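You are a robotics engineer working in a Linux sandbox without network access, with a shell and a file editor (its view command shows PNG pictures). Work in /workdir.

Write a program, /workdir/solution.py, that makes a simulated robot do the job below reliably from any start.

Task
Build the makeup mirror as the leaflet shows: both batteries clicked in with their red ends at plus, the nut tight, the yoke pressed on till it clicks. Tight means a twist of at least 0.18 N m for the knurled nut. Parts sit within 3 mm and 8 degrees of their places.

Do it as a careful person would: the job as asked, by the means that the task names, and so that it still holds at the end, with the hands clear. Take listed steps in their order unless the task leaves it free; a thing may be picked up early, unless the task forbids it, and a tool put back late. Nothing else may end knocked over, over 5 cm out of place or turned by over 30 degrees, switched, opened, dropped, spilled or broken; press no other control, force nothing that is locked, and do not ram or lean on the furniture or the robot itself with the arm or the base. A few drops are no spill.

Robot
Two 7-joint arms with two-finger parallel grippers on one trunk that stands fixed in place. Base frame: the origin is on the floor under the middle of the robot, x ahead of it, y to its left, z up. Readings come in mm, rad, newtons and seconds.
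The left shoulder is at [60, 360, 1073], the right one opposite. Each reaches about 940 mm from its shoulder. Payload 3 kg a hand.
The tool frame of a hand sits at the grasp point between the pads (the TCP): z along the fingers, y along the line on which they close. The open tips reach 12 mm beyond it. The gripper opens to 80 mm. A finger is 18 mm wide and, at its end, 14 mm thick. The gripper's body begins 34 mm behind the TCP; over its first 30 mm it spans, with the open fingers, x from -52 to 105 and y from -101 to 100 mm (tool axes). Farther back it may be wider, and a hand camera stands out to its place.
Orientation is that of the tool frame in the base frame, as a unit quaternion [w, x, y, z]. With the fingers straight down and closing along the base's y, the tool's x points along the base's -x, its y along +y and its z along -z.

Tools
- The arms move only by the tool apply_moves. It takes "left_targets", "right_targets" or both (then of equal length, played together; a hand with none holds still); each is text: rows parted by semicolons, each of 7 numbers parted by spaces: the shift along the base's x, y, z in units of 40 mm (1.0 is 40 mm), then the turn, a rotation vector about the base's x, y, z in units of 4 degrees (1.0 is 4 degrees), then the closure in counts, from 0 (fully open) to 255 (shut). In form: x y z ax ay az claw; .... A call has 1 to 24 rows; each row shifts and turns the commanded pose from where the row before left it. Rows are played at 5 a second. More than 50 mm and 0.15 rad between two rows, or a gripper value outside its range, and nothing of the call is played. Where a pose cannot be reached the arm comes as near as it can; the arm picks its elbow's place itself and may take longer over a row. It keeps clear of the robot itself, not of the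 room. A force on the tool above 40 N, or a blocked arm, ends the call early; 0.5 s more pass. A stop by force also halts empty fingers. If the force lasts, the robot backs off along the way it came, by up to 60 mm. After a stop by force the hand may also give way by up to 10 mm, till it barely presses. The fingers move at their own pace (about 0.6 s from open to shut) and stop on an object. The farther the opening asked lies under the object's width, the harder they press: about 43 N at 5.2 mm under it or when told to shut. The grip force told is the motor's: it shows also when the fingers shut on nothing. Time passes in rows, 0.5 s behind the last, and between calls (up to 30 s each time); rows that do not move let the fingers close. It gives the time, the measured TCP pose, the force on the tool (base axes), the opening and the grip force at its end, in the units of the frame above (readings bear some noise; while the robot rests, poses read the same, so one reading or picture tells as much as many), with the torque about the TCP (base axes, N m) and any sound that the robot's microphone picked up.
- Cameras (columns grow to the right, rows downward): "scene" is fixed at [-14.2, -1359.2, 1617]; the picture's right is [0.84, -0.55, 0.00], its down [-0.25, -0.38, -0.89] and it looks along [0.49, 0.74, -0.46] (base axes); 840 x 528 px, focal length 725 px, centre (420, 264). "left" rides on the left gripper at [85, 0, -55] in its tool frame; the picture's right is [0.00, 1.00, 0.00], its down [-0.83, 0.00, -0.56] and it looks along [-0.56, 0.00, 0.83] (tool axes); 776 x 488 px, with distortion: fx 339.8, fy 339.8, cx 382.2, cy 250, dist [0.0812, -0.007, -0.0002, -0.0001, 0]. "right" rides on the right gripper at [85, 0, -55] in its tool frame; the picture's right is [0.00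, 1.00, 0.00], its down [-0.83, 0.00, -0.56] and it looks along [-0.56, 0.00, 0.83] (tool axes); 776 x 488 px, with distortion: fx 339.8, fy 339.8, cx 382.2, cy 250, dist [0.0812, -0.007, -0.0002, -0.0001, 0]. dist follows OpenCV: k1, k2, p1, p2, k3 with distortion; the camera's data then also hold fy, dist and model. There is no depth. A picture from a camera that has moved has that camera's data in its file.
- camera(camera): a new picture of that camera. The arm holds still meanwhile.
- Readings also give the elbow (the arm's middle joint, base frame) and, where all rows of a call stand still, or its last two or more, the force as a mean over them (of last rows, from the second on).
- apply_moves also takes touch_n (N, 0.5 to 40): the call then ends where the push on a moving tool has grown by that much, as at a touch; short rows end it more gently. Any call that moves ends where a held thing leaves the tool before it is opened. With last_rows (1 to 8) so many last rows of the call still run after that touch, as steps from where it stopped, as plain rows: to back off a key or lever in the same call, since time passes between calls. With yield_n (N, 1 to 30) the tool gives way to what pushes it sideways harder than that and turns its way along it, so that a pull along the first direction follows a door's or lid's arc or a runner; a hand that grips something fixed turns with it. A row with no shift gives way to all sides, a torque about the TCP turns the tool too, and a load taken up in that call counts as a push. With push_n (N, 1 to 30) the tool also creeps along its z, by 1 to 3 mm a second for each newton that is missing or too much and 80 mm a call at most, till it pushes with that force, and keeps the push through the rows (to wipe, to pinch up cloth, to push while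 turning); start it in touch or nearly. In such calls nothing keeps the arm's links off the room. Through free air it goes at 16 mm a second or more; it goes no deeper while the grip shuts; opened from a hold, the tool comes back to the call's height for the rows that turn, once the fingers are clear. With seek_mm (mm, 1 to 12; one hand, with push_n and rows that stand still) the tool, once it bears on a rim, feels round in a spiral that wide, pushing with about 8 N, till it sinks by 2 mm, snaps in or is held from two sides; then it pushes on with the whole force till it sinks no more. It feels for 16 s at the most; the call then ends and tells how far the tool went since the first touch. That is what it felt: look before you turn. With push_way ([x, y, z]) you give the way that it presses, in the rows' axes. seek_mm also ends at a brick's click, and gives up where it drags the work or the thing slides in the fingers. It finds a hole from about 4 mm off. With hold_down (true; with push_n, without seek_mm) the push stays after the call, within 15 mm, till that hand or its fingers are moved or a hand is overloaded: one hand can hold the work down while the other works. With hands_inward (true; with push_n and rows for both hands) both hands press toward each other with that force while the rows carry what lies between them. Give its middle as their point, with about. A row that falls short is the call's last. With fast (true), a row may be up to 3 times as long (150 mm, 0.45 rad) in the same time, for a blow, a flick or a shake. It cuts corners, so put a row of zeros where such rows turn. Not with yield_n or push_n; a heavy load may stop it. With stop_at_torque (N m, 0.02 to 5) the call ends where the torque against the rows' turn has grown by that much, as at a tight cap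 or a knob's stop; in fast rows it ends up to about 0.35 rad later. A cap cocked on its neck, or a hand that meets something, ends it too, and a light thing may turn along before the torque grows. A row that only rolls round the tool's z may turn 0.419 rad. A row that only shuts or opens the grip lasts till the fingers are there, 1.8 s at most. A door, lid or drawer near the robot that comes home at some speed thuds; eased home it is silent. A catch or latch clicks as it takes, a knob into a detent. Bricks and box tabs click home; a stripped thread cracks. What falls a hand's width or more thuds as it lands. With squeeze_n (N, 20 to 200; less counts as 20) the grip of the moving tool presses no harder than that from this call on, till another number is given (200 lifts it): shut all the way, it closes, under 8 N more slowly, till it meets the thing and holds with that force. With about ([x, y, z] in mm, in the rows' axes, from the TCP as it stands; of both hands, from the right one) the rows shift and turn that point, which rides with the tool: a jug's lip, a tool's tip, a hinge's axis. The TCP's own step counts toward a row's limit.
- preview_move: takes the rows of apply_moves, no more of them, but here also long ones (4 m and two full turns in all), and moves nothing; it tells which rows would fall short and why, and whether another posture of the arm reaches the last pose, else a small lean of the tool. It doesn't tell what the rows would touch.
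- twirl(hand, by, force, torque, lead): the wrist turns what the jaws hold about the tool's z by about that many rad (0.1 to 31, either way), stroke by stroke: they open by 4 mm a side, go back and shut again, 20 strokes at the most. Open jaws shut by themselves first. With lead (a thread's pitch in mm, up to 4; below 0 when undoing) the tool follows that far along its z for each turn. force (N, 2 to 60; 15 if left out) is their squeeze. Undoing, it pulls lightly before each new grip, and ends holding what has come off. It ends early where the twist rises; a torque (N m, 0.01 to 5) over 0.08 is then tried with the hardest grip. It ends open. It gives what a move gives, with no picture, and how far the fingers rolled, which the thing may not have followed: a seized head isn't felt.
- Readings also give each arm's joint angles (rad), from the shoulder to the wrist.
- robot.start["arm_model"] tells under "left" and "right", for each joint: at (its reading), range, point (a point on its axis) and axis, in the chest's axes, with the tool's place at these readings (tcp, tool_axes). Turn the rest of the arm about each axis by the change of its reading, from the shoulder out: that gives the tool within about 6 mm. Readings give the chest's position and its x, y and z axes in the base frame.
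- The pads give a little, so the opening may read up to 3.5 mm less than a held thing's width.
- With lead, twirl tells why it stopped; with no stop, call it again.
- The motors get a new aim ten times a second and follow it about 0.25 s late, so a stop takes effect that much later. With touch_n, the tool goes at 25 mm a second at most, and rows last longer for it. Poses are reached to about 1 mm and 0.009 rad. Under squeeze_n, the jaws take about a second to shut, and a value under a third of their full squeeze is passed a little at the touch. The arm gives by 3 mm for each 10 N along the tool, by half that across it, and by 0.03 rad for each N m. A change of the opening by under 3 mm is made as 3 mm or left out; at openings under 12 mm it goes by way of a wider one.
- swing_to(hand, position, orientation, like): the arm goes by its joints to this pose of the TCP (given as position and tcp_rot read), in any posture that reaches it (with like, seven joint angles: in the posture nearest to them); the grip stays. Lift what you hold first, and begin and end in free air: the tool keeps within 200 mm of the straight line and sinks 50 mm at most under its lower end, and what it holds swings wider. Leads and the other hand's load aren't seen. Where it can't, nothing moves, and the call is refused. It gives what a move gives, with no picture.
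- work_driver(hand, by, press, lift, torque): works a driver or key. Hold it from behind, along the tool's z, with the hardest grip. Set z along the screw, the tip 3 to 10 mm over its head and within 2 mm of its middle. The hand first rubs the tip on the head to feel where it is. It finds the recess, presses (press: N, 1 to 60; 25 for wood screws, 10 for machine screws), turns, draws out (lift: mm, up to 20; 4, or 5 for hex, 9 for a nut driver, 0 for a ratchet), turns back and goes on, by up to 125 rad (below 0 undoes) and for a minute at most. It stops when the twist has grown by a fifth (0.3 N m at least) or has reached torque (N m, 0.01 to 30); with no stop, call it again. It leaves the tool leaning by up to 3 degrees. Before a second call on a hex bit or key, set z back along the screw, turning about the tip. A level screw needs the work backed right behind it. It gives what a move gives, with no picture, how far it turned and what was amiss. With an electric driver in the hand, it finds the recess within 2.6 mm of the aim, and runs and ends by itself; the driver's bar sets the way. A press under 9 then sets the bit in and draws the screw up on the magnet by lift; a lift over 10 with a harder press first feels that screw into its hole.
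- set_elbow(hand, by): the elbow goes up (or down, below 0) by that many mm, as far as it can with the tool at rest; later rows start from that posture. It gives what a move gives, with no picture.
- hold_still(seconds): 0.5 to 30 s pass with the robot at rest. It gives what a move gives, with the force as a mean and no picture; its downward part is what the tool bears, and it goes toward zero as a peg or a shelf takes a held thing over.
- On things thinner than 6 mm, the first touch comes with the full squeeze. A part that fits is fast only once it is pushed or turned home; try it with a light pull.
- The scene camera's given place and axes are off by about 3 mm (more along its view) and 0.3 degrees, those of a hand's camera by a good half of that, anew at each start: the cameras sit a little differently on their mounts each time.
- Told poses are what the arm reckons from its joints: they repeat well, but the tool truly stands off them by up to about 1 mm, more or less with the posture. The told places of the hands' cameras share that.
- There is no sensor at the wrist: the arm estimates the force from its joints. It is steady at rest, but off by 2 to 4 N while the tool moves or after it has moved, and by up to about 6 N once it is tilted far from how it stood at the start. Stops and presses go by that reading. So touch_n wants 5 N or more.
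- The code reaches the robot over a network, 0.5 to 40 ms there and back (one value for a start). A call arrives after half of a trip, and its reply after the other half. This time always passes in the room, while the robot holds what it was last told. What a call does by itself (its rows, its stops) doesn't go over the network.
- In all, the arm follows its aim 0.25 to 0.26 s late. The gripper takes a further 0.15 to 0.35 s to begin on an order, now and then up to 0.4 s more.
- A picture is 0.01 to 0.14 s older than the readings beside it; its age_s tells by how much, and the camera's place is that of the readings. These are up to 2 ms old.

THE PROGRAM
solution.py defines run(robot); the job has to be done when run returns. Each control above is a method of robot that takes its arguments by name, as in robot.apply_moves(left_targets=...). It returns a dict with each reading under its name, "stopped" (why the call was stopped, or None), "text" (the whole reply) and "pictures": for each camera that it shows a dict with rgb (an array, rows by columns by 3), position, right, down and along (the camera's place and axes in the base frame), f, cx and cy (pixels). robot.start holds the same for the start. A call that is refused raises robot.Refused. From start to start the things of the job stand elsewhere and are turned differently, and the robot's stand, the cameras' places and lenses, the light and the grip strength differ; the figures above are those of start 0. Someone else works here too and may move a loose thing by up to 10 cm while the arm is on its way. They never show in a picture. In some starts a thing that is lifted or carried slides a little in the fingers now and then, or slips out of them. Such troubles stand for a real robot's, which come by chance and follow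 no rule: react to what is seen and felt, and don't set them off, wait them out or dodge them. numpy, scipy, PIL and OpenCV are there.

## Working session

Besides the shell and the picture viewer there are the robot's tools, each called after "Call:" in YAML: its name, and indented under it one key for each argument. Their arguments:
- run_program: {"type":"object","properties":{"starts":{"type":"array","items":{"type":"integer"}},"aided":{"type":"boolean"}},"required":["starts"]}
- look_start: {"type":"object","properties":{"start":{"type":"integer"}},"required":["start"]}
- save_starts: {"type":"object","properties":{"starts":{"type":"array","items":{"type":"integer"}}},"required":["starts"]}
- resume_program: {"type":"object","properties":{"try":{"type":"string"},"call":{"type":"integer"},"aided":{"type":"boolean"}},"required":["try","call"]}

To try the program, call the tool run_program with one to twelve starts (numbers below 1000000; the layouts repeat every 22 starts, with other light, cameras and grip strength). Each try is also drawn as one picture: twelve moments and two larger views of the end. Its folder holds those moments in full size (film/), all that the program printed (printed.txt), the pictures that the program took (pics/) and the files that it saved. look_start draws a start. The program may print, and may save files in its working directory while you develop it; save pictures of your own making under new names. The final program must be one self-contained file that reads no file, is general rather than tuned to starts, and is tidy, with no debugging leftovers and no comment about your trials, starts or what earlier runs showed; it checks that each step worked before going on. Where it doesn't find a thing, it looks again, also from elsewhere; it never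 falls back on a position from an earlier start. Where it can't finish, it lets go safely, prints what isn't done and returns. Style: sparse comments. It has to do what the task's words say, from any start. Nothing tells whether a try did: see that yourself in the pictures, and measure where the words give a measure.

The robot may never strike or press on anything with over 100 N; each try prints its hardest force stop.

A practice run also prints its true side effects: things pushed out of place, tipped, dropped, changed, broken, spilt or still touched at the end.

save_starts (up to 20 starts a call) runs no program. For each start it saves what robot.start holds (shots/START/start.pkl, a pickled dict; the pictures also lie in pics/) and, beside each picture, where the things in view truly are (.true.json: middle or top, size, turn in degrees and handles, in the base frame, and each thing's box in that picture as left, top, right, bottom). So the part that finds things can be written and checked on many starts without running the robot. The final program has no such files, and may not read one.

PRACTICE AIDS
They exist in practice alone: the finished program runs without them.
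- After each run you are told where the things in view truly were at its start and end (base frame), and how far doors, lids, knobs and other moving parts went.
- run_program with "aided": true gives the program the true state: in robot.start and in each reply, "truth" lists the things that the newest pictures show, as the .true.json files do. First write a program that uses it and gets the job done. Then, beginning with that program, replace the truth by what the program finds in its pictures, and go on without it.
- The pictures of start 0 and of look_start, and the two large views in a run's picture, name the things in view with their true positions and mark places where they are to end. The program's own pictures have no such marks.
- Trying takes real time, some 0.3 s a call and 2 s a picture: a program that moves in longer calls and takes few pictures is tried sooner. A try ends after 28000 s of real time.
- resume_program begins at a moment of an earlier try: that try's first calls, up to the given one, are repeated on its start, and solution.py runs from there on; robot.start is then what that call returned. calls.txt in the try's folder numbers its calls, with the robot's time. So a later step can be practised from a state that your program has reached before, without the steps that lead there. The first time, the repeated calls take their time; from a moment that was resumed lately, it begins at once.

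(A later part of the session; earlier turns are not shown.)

Call:
run_program:
  starts: [44,49,50,53,57,59,60,61,63,48]
  aided: true

```text
start 44: the program ran to its end; ended at 598 s after 443 calls; force stops 0; side effects: none; picture: runs/042_start44/film.png
truly, at the start (base frame, mm): mirror base middle [769.0, -129.0, 794.0], turned 3.0 degrees; battery cover middle [863.0, 87.0, 759.0], turned 119.0 degrees; column middle [647.0, -167.0, 752.0], turned -60.0 degrees; mirror head middle [913.0, -521.0, 813.0], turned -76.0 degrees; battery middle [648.0, 5.0, 755.0], turned -93.0 degrees; battery middle [692.0, 3.0, 755.0], turned 87.0 degrees; knurled nut middle [702.0, 102.0, 746.0], turned 33.0 degrees; yoke middle [637.0, -433.0, 797.0], turned -58.0 degrees; yoke rest middle [637.0, -433.0, 752.0], turned -58.0 degrees; battery rest middle [670.0, 4.0, 746.0], turned -93.0 degrees
truly, at the end (base frame, mm): mirror base middle [766.0, -127.0, 794.0], turned 5.0 degrees; battery cover middle [766.0, -127.0, 775.0], turned 34.0 degrees; column middle [767.0, -126.0, 807.0], turned -56.0 degrees; mirror head middle [767.0, -126.0, 919.0], turned 6.0 degrees; knurled nut middle [766.0, -127.0, 826.0], turned -7.0 degrees; yoke middle [766.0, -127.0, 880.0], turned 6.0 degrees; yoke rest middle [638.0, -433.0, 752.0], turned -59.0 degrees
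the cover: the cover is not where it was
The mirror is built.

start 49: the program ran to its end; ended at 501 s after 339 calls; force stops 1, the hardest at 40 N; side effects: none; picture: runs/042_start49/film.png
truly, at the start (base frame, mm): mirror base middle [666.0, -227.0, 794.0], turned -177.0 degrees; battery cover middle [837.0, -140.0, 759.0], turned -176.0 degrees; column middle [763.0, -1.0, 752.0], turned 67.0 degrees; mirror head middle [953.0, -515.0, 813.0], turned -89.0 degrees; battery middle [596.0, -61.0, 755.0], turned -86.0 degrees; battery middle [640.0, -57.0, 755.0], turned 94.0 degrees; knurled nut middle [753.0, 88.0, 746.0], turned -50.0 degrees; yoke middle [733.0, -456.0, 797.0], turned -106.0 degrees; yoke rest middle [733.0, -456.0, 752.0], turned -106.0 degrees; battery rest middle [618.0, -59.0, 746.0], turned -86.0 degrees; mirror rest middle [953.0, -515.0, 779.0], turned -89.0 degrees
truly, at the end (base frame, mm): mirror base middle [663.0, -224.0, 794.0], turned -178.0 degrees; battery cover middle [663.0, -224.0, 775.0], turned -129.0 degrees; column middle [663.0, -224.0, 807.0], turned -20.0 degrees; mirror head middle [663.0, -224.0, 919.0], turned -178.0 degrees; battery middle [664.0, -251.0, 767.0], turned -177.0 degrees; battery middle [663.0, -197.0, 767.0], turned -178.0 degrees; knurled nut middle [663.0, -224.0, 826.0], turned 172.0 degrees; yoke middle [663.0, -224.0, 880.0], turned -178.0 degrees; yoke rest middle [733.0, -455.0, 752.0], turned -108.0 degrees
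the mirror head: the head rest is not where it was
The mirror is built.

start 50: the program ran to its end; ended at 975 s after 573 calls; force stops 0; side effects: lm cell on the floor; picture: runs/042_start50/film.png
truly, at the start (base frame, mm): mirror base middle [791.0, -170.0, 794.0], turned 149.0 degrees; battery cover middle [853.0, 37.0, 759.0], turned 128.0 degrees; column middle [664.0, 167.0, 752.0], turned -121.0 degrees; mirror head middle [960.0, -403.0, 813.0], turned -62.0 degrees; battery middle [620.0, 74.0, 755.0], turned -82.0 degrees; battery middle [664.0, 81.0, 755.0], turned 98.0 degrees; knurled nut middle [654.0, 258.0, 746.0], turned -157.0 degrees; yoke middle [625.0, -434.0, 797.0], turned -86.0 degrees; battery rest middle [642.0, 78.0, 746.0], turned -82.0 degrees; yoke rest middle [625.0, -434.0, 752.0], turned -86.0 degrees
truly, at the end (base frame, mm): mirror base middle [759.0, -205.0, 794.0], turned 177.0 degrees; battery cover middle [853.0, 37.0, 759.0], turned 128.0 degrees; column middle [664.0, 167.0, 752.0], turned -121.0 degrees; mirror head middle [960.0, -403.0, 813.0], turned -62.0 degrees; battery middle [508.0, -897.0, 7.0], turned -180.0 degrees; battery middle [760.0, -178.0, 767.0], turned 177.0 degrees; knurled nut middle [654.0, 258.0, 746.0], turned -157.0 degrees; yoke middle [625.0, -434.0, 797.0], turned -86.0 degrees; yoke rest middle [625.0, -434.0, 752.0], turned -86.0 degrees
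the second battery: stopped in row 18 (right hand): the held thing left the tool; the comm
the second battery: the battery could not be gripped where it was
the second battery: the battery could not be gripped where it was
the second battery: the battery was not found
the second battery: the battery was not found
the second battery: the battery was not found
the second battery: the battery was not found
the second battery: the battery is not where it was
the second battery: the battery was not found
the second battery: the battery was not found
Not done: the second battery, the cover, the column, the nut, tightening the nut, reading the blade, the yoke, the mirror head, putting the head's rest back

start 53: the program ran to its end; ended at 614 s after 441 calls; force stops 3, the hardest at 43 N; side effects: none; picture: runs/042_start53/film.png
truly, at the start (base frame, mm): mirror base middle [770.0, 76.0, 794.0], turned -2.0 degrees; battery cover middle [753.0, 308.0, 759.0], turned -115.0 degrees; column middle [672.0, -52.0, 752.0], turned -177.0 degrees; mirror head middle [730.0, -387.0, 813.0], turned -94.0 degrees; battery middle [555.0, 45.0, 755.0], turned -78.0 degrees; battery middle [598.0, 54.0, 755.0], turned 102.0 degrees; knurled nut middle [594.0, 298.0, 746.0], turned 47.0 degrees; yoke middle [586.0, -416.0, 797.0], turned -89.0 degrees; battery rest middle [576.0, 50.0, 746.0], turned -78.0 degrees; yoke rest middle [586.0, -416.0, 752.0], turned -89.0 degrees; mirror rest middle [730.0, -387.0, 779.0], turned -94.0 degrees
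truly, at the end (base frame, mm): mirror base middle [718.0, 33.0, 794.0], turned 3.0 degrees; battery cover middle [717.0, 33.0, 775.0], turned -66.0 degrees; column middle [718.0, 34.0, 807.0], turned 172.0 degrees; mirror head middle [717.0, 33.0, 919.0], turned 5.0 degrees; battery middle [719.0, 6.0, 767.0], turned 4.0 degrees; battery middle [716.0, 60.0, 767.0], turned 2.0 degrees; knurled nut middle [718.0, 33.0, 826.0], turned -45.0 degrees; yoke middle [718.0, 33.0, 880.0], turned 5.0 degrees; yoke rest middle [583.0, -416.0, 752.0], turned -90.0 degrees; mirror rest middle [729.0, -387.0, 779.0], turned -94.0 degrees
the first battery: stopped in row 9 (right hand): the held thing left the tool; the comma
the nut: stopped in row 5 (right hand): the held thing left the tool; the comma
The mirror is built.

start 57: the program ran to its end; ended at 756 s after 551 calls; force stops 0; side effects: none; picture: runs/042_start57/film.png
truly, at the start (base frame, mm): mirror base middle [781.0, -97.0, 794.0], turned -90.0 degrees; battery cover middle [860.0, 74.0, 759.0], turned 101.0 degrees; column middle [631.0, 170.0, 752.0], turned -17.0 degrees; mirror head middle [842.0, -460.0, 813.0], turned -58.0 degrees; battery middle [633.0, 33.0, 755.0], turned -62.0 degrees; battery middle [672.0, 54.0, 755.0], turned 118.0 degrees; knurled nut middle [678.0, 314.0, 746.0], turned -11.0 degrees; yoke middle [627.0, -371.0, 797.0], turned -58.0 degrees; yoke rest middle [627.0, -371.0, 752.0], turned -58.0 degrees; mirror rest middle [842.0, -460.0, 779.0], turned -58.0 degrees; battery rest middle [653.0, 43.0, 746.0], turned -62.0 degrees
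truly, at the end (base frame, mm): mirror base middle [745.0, -109.0, 794.0], turned -116.0 degrees; battery cover middle [746.0, -109.0, 775.0], turned 136.0 degrees; column middle [745.0, -109.0, 807.0], turned -56.0 degrees; mirror head middle [745.0, -109.0, 919.0], turned -112.0 degrees; knurled nut middle [745.0, -109.0, 826.0], turned -77.0 degrees; yoke middle [745.0, -109.0, 880.0], turned 67.0 degrees; yoke rest middle [629.0, -371.0, 752.0], turned -59.0 degrees
reading the blade: the base's turn was not seen
reading the blade: the base's turn was not seen
reading the blade: the base's turn was not seen
reading the blade: the base's turn was not seen
The mirror is built.

start 59: the program ran to its end; ended at 543 s after 416 calls; force stops 0; side effects: none; picture: runs/042_start59/film.png
truly, at the start (base frame, mm): mirror base middle [641.0, -152.0, 794.0], turned -47.0 degrees; battery cover middle [662.0, 231.0, 759.0], turned -174.0 degrees; column middle [655.0, 125.0, 752.0], turned 28.0 degrees; mirror head middle [774.0, -482.0, 813.0], turned -65.0 degrees; battery middle [530.0, 31.0, 755.0], turned -79.0 degrees; battery middle [573.0, 39.0, 755.0], turned 101.0 degrees; knurled nut middle [535.0, 229.0, 746.0], turned 130.0 degrees; yoke middle [609.0, -336.0, 797.0], turned -109.0 degrees; yoke rest middle [609.0, -336.0, 752.0], turned -109.0 degrees; battery rest middle [552.0, 35.0, 746.0], turned -79.0 degrees
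truly, at the end (base frame, mm): mirror base middle [628.0, -123.0, 794.0], turned -68.0 degrees; battery cover middle [627.0, -122.0, 775.0], turned 119.0 degrees; column middle [628.0, -122.0, 807.0], turned -7.0 degrees; mirror head middle [628.0, -123.0, 919.0], turned -65.0 degrees; battery middle [603.0, -133.0, 767.0], turned -67.0 degrees; battery middle [653.0, -113.0, 767.0], turned -69.0 degrees; knurled nut middle [628.0, -123.0, 826.0], turned 87.0 degrees; yoke middle [628.0, -123.0, 880.0], turned -65.0 degrees; yoke rest middle [608.0, -336.0, 752.0], turned -111.0 degrees
the first battery: stopped in row 5 (right hand): the held thing left the tool; the comma
the first battery: stopped in row 7 (right hand): the held thing left the tool; the comma
The mirror is built.

start 60: the program ran to its end; ended at 496 s after 326 calls; force stops 1, the hardest at 41 N; side effects: none; picture: runs/042_start60/film.png
truly, at the start (base frame, mm): mirror base middle [803.0, -191.0, 794.0], turned -25.0 degrees; battery cover middle [805.0, 113.0, 759.0], turned 173.0 degrees; column middle [594.0, -128.0, 752.0], turned 48.0 degrees; mirror head middle [883.0, -429.0, 813.0], turned -120.0 degrees; battery middle [648.0, 1.0, 755.0], turned -81.0 degrees; battery middle [692.0, 8.0, 755.0], turned 99.0 degrees; knurled nut middle [693.0, 161.0, 746.0], turned 55.0 degrees; yoke middle [696.0, -512.0, 797.0], turned -107.0 degrees; battery rest middle [670.0, 5.0, 746.0], turned -81.0 degrees; yoke rest middle [696.0, -512.0, 752.0], turned -107.0 degrees
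truly, at the end (base frame, mm): mirror base middle [791.0, -204.0, 794.0], turned -32.0 degrees; battery cover middle [792.0, -204.0, 775.0], turned -164.0 degrees; column middle [792.0, -203.0, 807.0], turned 28.0 degrees; mirror head middle [791.0, -204.0, 919.0], turned 149.0 degrees; battery middle [777.0, -227.0, 767.0], turned -31.0 degrees; battery middle [806.0, -181.0, 767.0], turned -33.0 degrees; knurled nut middle [791.0, -204.0, 826.0], turned -24.0 degrees; yoke middle [791.0, -204.0, 880.0], turned -31.0 degrees; yoke rest middle [694.0, -511.0, 752.0], turned -107.0 degrees
The mirror is built.

start 61: the program ran to its end; ended at 548 s after 415 calls; force stops 0; side effects: none; picture: runs/042_start61/film.png
truly, at the start (base frame, mm): mirror base middle [808.0, -117.0, 794.0], turned -160.0 degrees; battery cover middle [803.0, 77.0, 759.0], turned 129.0 degrees; column middle [684.0, 318.0, 752.0], turned 145.0 degrees; mirror head middle [894.0, -333.0, 813.0], turned -116.0 degrees; battery middle [611.0, 38.0, 755.0], turned -67.0 degrees; battery middle [652.0, 55.0, 755.0], turned 113.0 degrees; knurled nut middle [736.0, 289.0, 746.0], turned 11.0 degrees; yoke middle [615.0, -342.0, 797.0], turned -104.0 degrees; yoke rest middle [615.0, -342.0, 752.0], turned -104.0 degrees
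truly, at the end (base frame, mm): mirror base middle [718.0, -109.0, 794.0], turned 175.0 degrees; battery cover middle [718.0, -108.0, 775.0], turned 155.0 degrees; column middle [717.0, -108.0, 807.0], turned 82.0 degrees; mirror head middle [718.0, -109.0, 919.0], turned 176.0 degrees; knurled nut middle [718.0, -109.0, 826.0], turned -58.0 degrees; yoke middle [718.0, -109.0, 880.0], turned -5.0 degrees; yoke rest middle [616.0, -343.0, 752.0], turned -106.0 degrees
readying the base: the base is not where it was
The mirror is built.

start 63: the program ran to its end; ended at 419 s after 303 calls; force stops 0; side effects: none; picture: runs/042_start63/film.png
truly, at the start (base frame, mm): mirror base middle [777.0, -179.0, 794.0], turned -93.0 degrees; battery cover middle [776.0, 6.0, 759.0], turned -39.0 degrees; column middle [749.0, 160.0, 752.0], turned -171.0 degrees; mirror head middle [775.0, -379.0, 813.0], turned -102.0 degrees; battery middle [590.0, 42.0, 755.0], turned -63.0 degrees; battery middle [629.0, 63.0, 755.0], turned 117.0 degrees; knurled nut middle [670.0, 221.0, 746.0], turned -30.0 degrees; yoke middle [573.0, -418.0, 797.0], turned -90.0 degrees; yoke rest middle [573.0, -418.0, 752.0], turned -90.0 degrees; battery rest middle [609.0, 52.0, 746.0], turned -63.0 degrees
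truly, at the end (base frame, mm): mirror base middle [756.0, -178.0, 794.0], turned -99.0 degrees; battery cover middle [755.0, -178.0, 775.0], turned -62.0 degrees; column middle [756.0, -178.0, 807.0], turned 92.0 degrees; mirror head middle [756.0, -178.0, 919.0], turned -97.0 degrees; battery middle [782.0, -182.0, 767.0], turned -100.0 degrees; battery middle [729.0, -173.0, 767.0], turned -99.0 degrees; knurled nut middle [756.0, -178.0, 826.0], turned -122.0 degrees; yoke middle [756.0, -178.0, 880.0], turned -97.0 degrees; yoke rest middle [572.0, -419.0, 752.0], turned -93.0 degrees
The mirror is built.

start 48: the program ran to its end; ended at 509 s after 360 calls; force stops 0; side effects: none; picture: runs/042_start48/film.png
truly, at the start (base frame, mm): mirror base middle [767.0, -265.0, 794.0], turned -167.0 degrees; battery cover middle [770.0, 29.0, 759.0], turned -105.0 degrees; column middle [610.0, -154.0, 752.0], turned -73.0 degrees; mirror head middle [787.0, -490.0, 813.0], turned -59.0 degrees; battery middle [578.0, 16.0, 755.0], turned -103.0 degrees; battery middle [621.0, 5.0, 755.0], turned 77.0 degrees; knurled nut middle [738.0, 306.0, 746.0], turned -164.0 degrees; yoke middle [613.0, -415.0, 797.0], turned -116.0 degrees; battery rest middle [600.0, 10.0, 746.0], turned -103.0 degrees; mirror leaflet middle [987.0, 81.0, 873.0], turned -92.0 degrees; yoke rest middle [613.0, -415.0, 752.0], turned -116.0 degrees
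truly, at the end (base frame, mm): mirror base middle [762.0, -265.0, 794.0], turned 172.0 degrees; battery cover middle [762.0, -265.0, 775.0], turned 170.0 degrees; column middle [762.0, -265.0, 807.0], turned -111.0 degrees; mirror head middle [762.0, -266.0, 919.0], turned -9.0 degrees; knurled nut middle [762.0, -265.0, 826.0], turned 139.0 degrees; yoke middle [762.0, -265.0, 880.0], turned 171.0 degrees; yoke rest middle [613.0, -414.0, 752.0], turned -120.0 degrees
the cover: the cover slid in the fingers
The mirror is built.
```

```bash
cd /workdir; dev/lg 042_start50 '===== the first' 220 | grep -v "way \|preview\|look r $" | sed -n '/left the tool/,$p' | grep -E "left the|note batt|shove|confirm|TROUBLE|touch_n=14|sightings" | sed -n 1,26p | cut -c1-200; echo; dev/lg 042_start57 '===== tightening' 200 | grep -E "turn |measure|TROUB|confirm|note" | sed -n 1,45p | cut -c1-100
```

```text
[93]   mv r t113 22 (770.8 -197.1 890.5) y-101 e (1.4 -0.2 78.5) 0.3 F (1.7 -0.3 0.6) Tz -0.06 w39.7  ['heard: thud', 'stopped in row 18: the held thing left the tool; the commanded pose is now the me
[93] TROUBLE the second battery stopped in row 18: the held thing left the tool; the commanded pose is now the measured one
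[106] sightings battery 0.30 (783.5 -142.8 763.4) z1.00 0.30 (779.6 -140.6 768.3) z0.92 0.28 (779.4 -140.6 768.5) z-0.15 0.26 (779.1 -140.6 769.2) z-0.99
[113] sightings battery 0.29 (781.4 -138.7 754.8) z1.00 0.28 (779.8 -140.7 765.4) z-0.96 0.28 (780.2 -140.1 765.3) z0.44 0.28 (779.7 -140.6 765.6) z-0.00
[116] confirm 0.43 0.54
[116] note battery 1 (785.4 -138.0 755.5) 168.5 err (5.4 3.0 -11.5) yaw 0.5
[116] shoves [(2, 'base', '(-122.2 44.5)'), (7, 'base', '(-99.6 83.6)'), (15, 'base', '(-68.9 57.9)'), (18, 'base', '(-45.0 77.9)')]
[118] shove base (856.8 -199.0 757.0) (-122.2 44.5 0.0)
[129] TROUBLE the second battery the battery could not be gripped where it was
[141] sightings base 0.41 (664.9 -133.3 737.3) z1.00
[144] confirm 0.62 0.62
[156] sightings battery 0.37 (669.5 -102.5 771.0) z0.29 0.35 (669.8 -102.1 771.7) z0.34 0.33 (669.6 -102.1 769.8) z0.93 0.33 (669.6 -102.3 769.9) z0.98
[159] sightings battery 0.27 (666.0 -104.2 755.2) z1.00 0.18 (667.7 -106.3 763.1) z1.00 0.15 (672.2 -108.7 783.2) z0.62 0.15 (670.2 -99.1 770.8) z1.00
[162] confirm 0.39 0.70
[171] sightings battery 0.34 (667.6 -103.0 769.0) z0.63 0.32 (667.7 -99.3 775.1) z-0.84 0.32 (667.7 -104.7 768.3) z-0.49 0.31 (669.1 -103.8 769.9) z-0.44
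[174] sightings battery 0.23 (668.6 -100.8 755.1) z1.00 0.19 (668.5 -108.5 770.3) z0.98 0.19 (668.3 -108.7 770.9) z-0.00 0.18 (668.5 -108.4 770.4) z0.99
[177] confirm 0.52 0.72
[177] note battery 1 (675.1 -102.6 755.4) 170.8 err (6.1 2.4 -11.6) yaw -0.2
[177] shoves [(-6, 'base', '(99.6 -83.6)'), (-4, 'base', '(122.2 -44.5)'), (3, 'base', '(130.0 0.0)'), (10, 'base', '(68.9 -57.9)')]
[179] shove base (597.7 -77.7 761.5) (99.6 -83.6 0.0)
[189] TROUBLE the second battery the battery could not be gripped where it was
[201] sightings base 0.43 (758.3 -207.0 738.4) z1.00
[204] confirm 0.62 0.62
[216] sightings battery 0.41 (759.8 -177.6 771.0) z-0.99 0.41 (759.8 -177.2 771.2) z-0.31 0.40 (759.8 -177.7 771.0) z0.35 0.40 (759.8 -177.8 770.8) z0.51
[223] sightings battery 0.22 (757.0 -176.8 771.7) z-0.26 0.21 (756.0 -171.5 785.7) z0.88 0.21 (756.4 -171.5 783.0) z-0.98 0.20 (756.4 -171.7 783.3) z-0.16
[232] sightings battery 0.40 (760.2 -179.6 768.1) z0.19 0.39 (760.1 -179.8 768.4) z0.36 0.37 (762.7 -180.2 763.1) z1.00 0.33 (760.1 -179.7 768.4) z0.74

[336] measure 0.67 base (745.1 -109.3 739.5) -100.4 err (-0.4 0.1 -0.0) yaw 15.6
[339] measure 0.82 base (746.2 -111.0 740.9) -100.3 err (0.7 -1.6 1.4) yaw 15.7
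[339] turn 0.29 base (746.2 -111.0 740.9) -128.5 err (1.2 -2.0 1.4) yaw -12.5
[343] measure 0.86 base (748.6 -110.3 740.6) -100.4 err (3.2 -0.9 1.1) yaw 15.6
[343] turn 0.28 base (748.6 -110.3 740.6) -111.9 err (3.6 -1.3 1.1) yaw 4.1
[347] measure 0.87 base (746.8 -108.2 740.6) -100.5 err (1.4 1.3 1.1) yaw 15.5
[347] turn 0.29 base (746.8 -108.2 740.6) -112.2 err (1.8 0.8 1.1) yaw 3.8
[347] TROUBLE reading the blade the base's turn was not seen
[362] confirm 0.66 0.66
[362] note base (745.7 -110.0 740.8) -104.3 err (0.2 -0.6 1.3) yaw 11.7
[365] measure 0.68 base (745.5 -109.8 739.6) -104.3 err (-0.1 -0.4 0.1) yaw 11.7
[368] measure 0.82 base (746.3 -111.5 740.7) -104.4 err (0.8 -2.1 1.2) yaw 11.6
[368] turn 0.32 base (746.3 -111.5 740.7) -118.3 err (1.3 -2.5 1.2) yaw -2.3
[372] measure 0.87 base (748.7 -110.3 740.6) -104.6 err (3.3 -1.0 1.1) yaw 11.4
[372] turn 0.23 base (748.7 -110.3 740.6) -123.5 err (3.7 -1.3 1.1) yaw -7.5
[376] measure 0.88 base (746.8 -108.3 740.3) -104.7 err (1.3 1.2 0.8) yaw 11.3
[376] turn 0.31 base (746.8 -108.3 740.3) -119.9 err (1.8 0.7 0.8) yaw -3.9
[376] TROUBLE reading the blade the base's turn was not seen
[391] confirm 0.67 0.67
[391] note base (745.6 -110.0 740.6) -111.3 err (0.4 -0.6 1.1) yaw 4.7
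[394] measure 0.70 base (745.5 -109.9 739.9) -111.5 err (-0.0 -0.5 0.4) yaw 4.5
[397] measure 0.87 base (746.3 -111.4 740.2) -111.9 err (0.8 -2.1 0.7) yaw 4.1
[397] turn 0.43 base (746.3 -111.4 740.2) -115.3 err (1.3 -2.4 0.7) yaw 0.7
[397] measure 0.88 base (746.2 -111.4 740.2) -115.1 err (0.8 -2.1 0.7) yaw 0.9
[400] measure 0.71 base (745.2 -109.8 739.4) -115.5 err (-0.3 -0.5 -0.1) yaw 0.5
[403] measure 0.88 base (746.6 -111.2 740.8) -115.4 err (1.0 -1.9 1.3) yaw 0.6
[403] turn 0.30 base (746.6 -111.2 740.8) -127.5 err (1.6 -2.2 1.3) yaw -11.5
[407] measure 0.90 base (748.6 -110.1 740.4) -115.5 err (3.2 -0.8 0.9) yaw 0.5
[407] turn 0.24 base (748.6 -110.1 740.4) -123.3 err (3.6 -1.1 0.9) yaw -7.3
[411] measure 0.90 base (747.0 -108.3 740.2) -115.5 err (1.6 1.1 0.7) yaw 0.5
[411] turn 0.31 base (747.0 -108.3 740.2) -116.1 err (2.0 0.7 0.7) yaw -0.1
[411] TROUBLE reading the blade the base's turn was not seen
[426] confirm 0.63 0.62
[426] note base (745.7 -109.7 740.6) -114.9 err (0.4 -0.3 1.1) yaw 1.1
[429] measure 0.70 base (745.4 -109.8 739.5) -115.0 err (-0.1 -0.5 -0.0) yaw 1.0
[432] measure 0.88 base (746.1 -111.1 740.3) -114.8 err (0.7 -1.8 0.8) yaw 1.2
[432] turn 0.46 base (746.1 -111.1 740.3) -115.1 err (1.1 -2.1 0.8) yaw 0.9
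[432] measure 0.88 base (746.1 -111.1 740.3) -114.9 err (0.7 -1.8 0.8) yaw 1.1
[435] measure 0.72 base (745.4 -109.7 739.3) -115.2 err (-0.1 -0.4 -0.2) yaw 0.8
[438] measure 0.87 base (746.3 -110.9 740.6) -115.0 err (0.8 -1.6 1.1) yaw 1.0
[438] turn 0.32 base (746.3 -110.9 740.6) -113.7 err (1.3 -1.9 1.1) yaw 2.3
[442] measure 0.90 base (748.5 -109.6 741.0) -115.0 err (3.1 -0.3 1.5) yaw 1.0
[442] turn 0.31 base (748.5 -109.6 741.0) -116.3 err (3.5 -0.6 1.5) yaw -0.3
[446] measure 0.90 base (747.0 -108.3 740.7) -115.1 err (1.6 1.1 1.2) yaw 0.9
[446] turn 0.31 base (747.0 -108.3 740.7) -110.8 err (2.0 0.7 1.2) yaw 5.2
```

```bash
cd /workdir; ls; ls dev dev/src 2>/dev/null; wc -l dev/src/*.py
```

```text
dev
pics
runs
shots
solution.py
start0
dev:
build.py
dv.py
ed.py
final_v5.py
geo.py
layouts.py
lg
lib0.py
lib1.py
mc.py
mk
mont.py
off.py
refine.py
rs
slips.py
sm
src
src_v1
src_v2
src_v3
src_v4
src_v5
src_v6
views.py
vis0.py
vis1.py

dev/src:
a2_parts.py
a_vision.py
b_arm.py
c_plan.py
d_job.py
e_run.py
x1.py
x2.py
z_debug.py
   130 dev/src/a2_parts.py
   484 dev/src/a_vision.py
   213 dev/src/b_arm.py
   330 dev/src/c_plan.py
   802 dev/src/d_job.py
     5 dev/src/e_run.py
     9 dev/src/x1.py
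     8 dev/src/x2.py
    57 dev/src/z_debug.py
  2038 total
```

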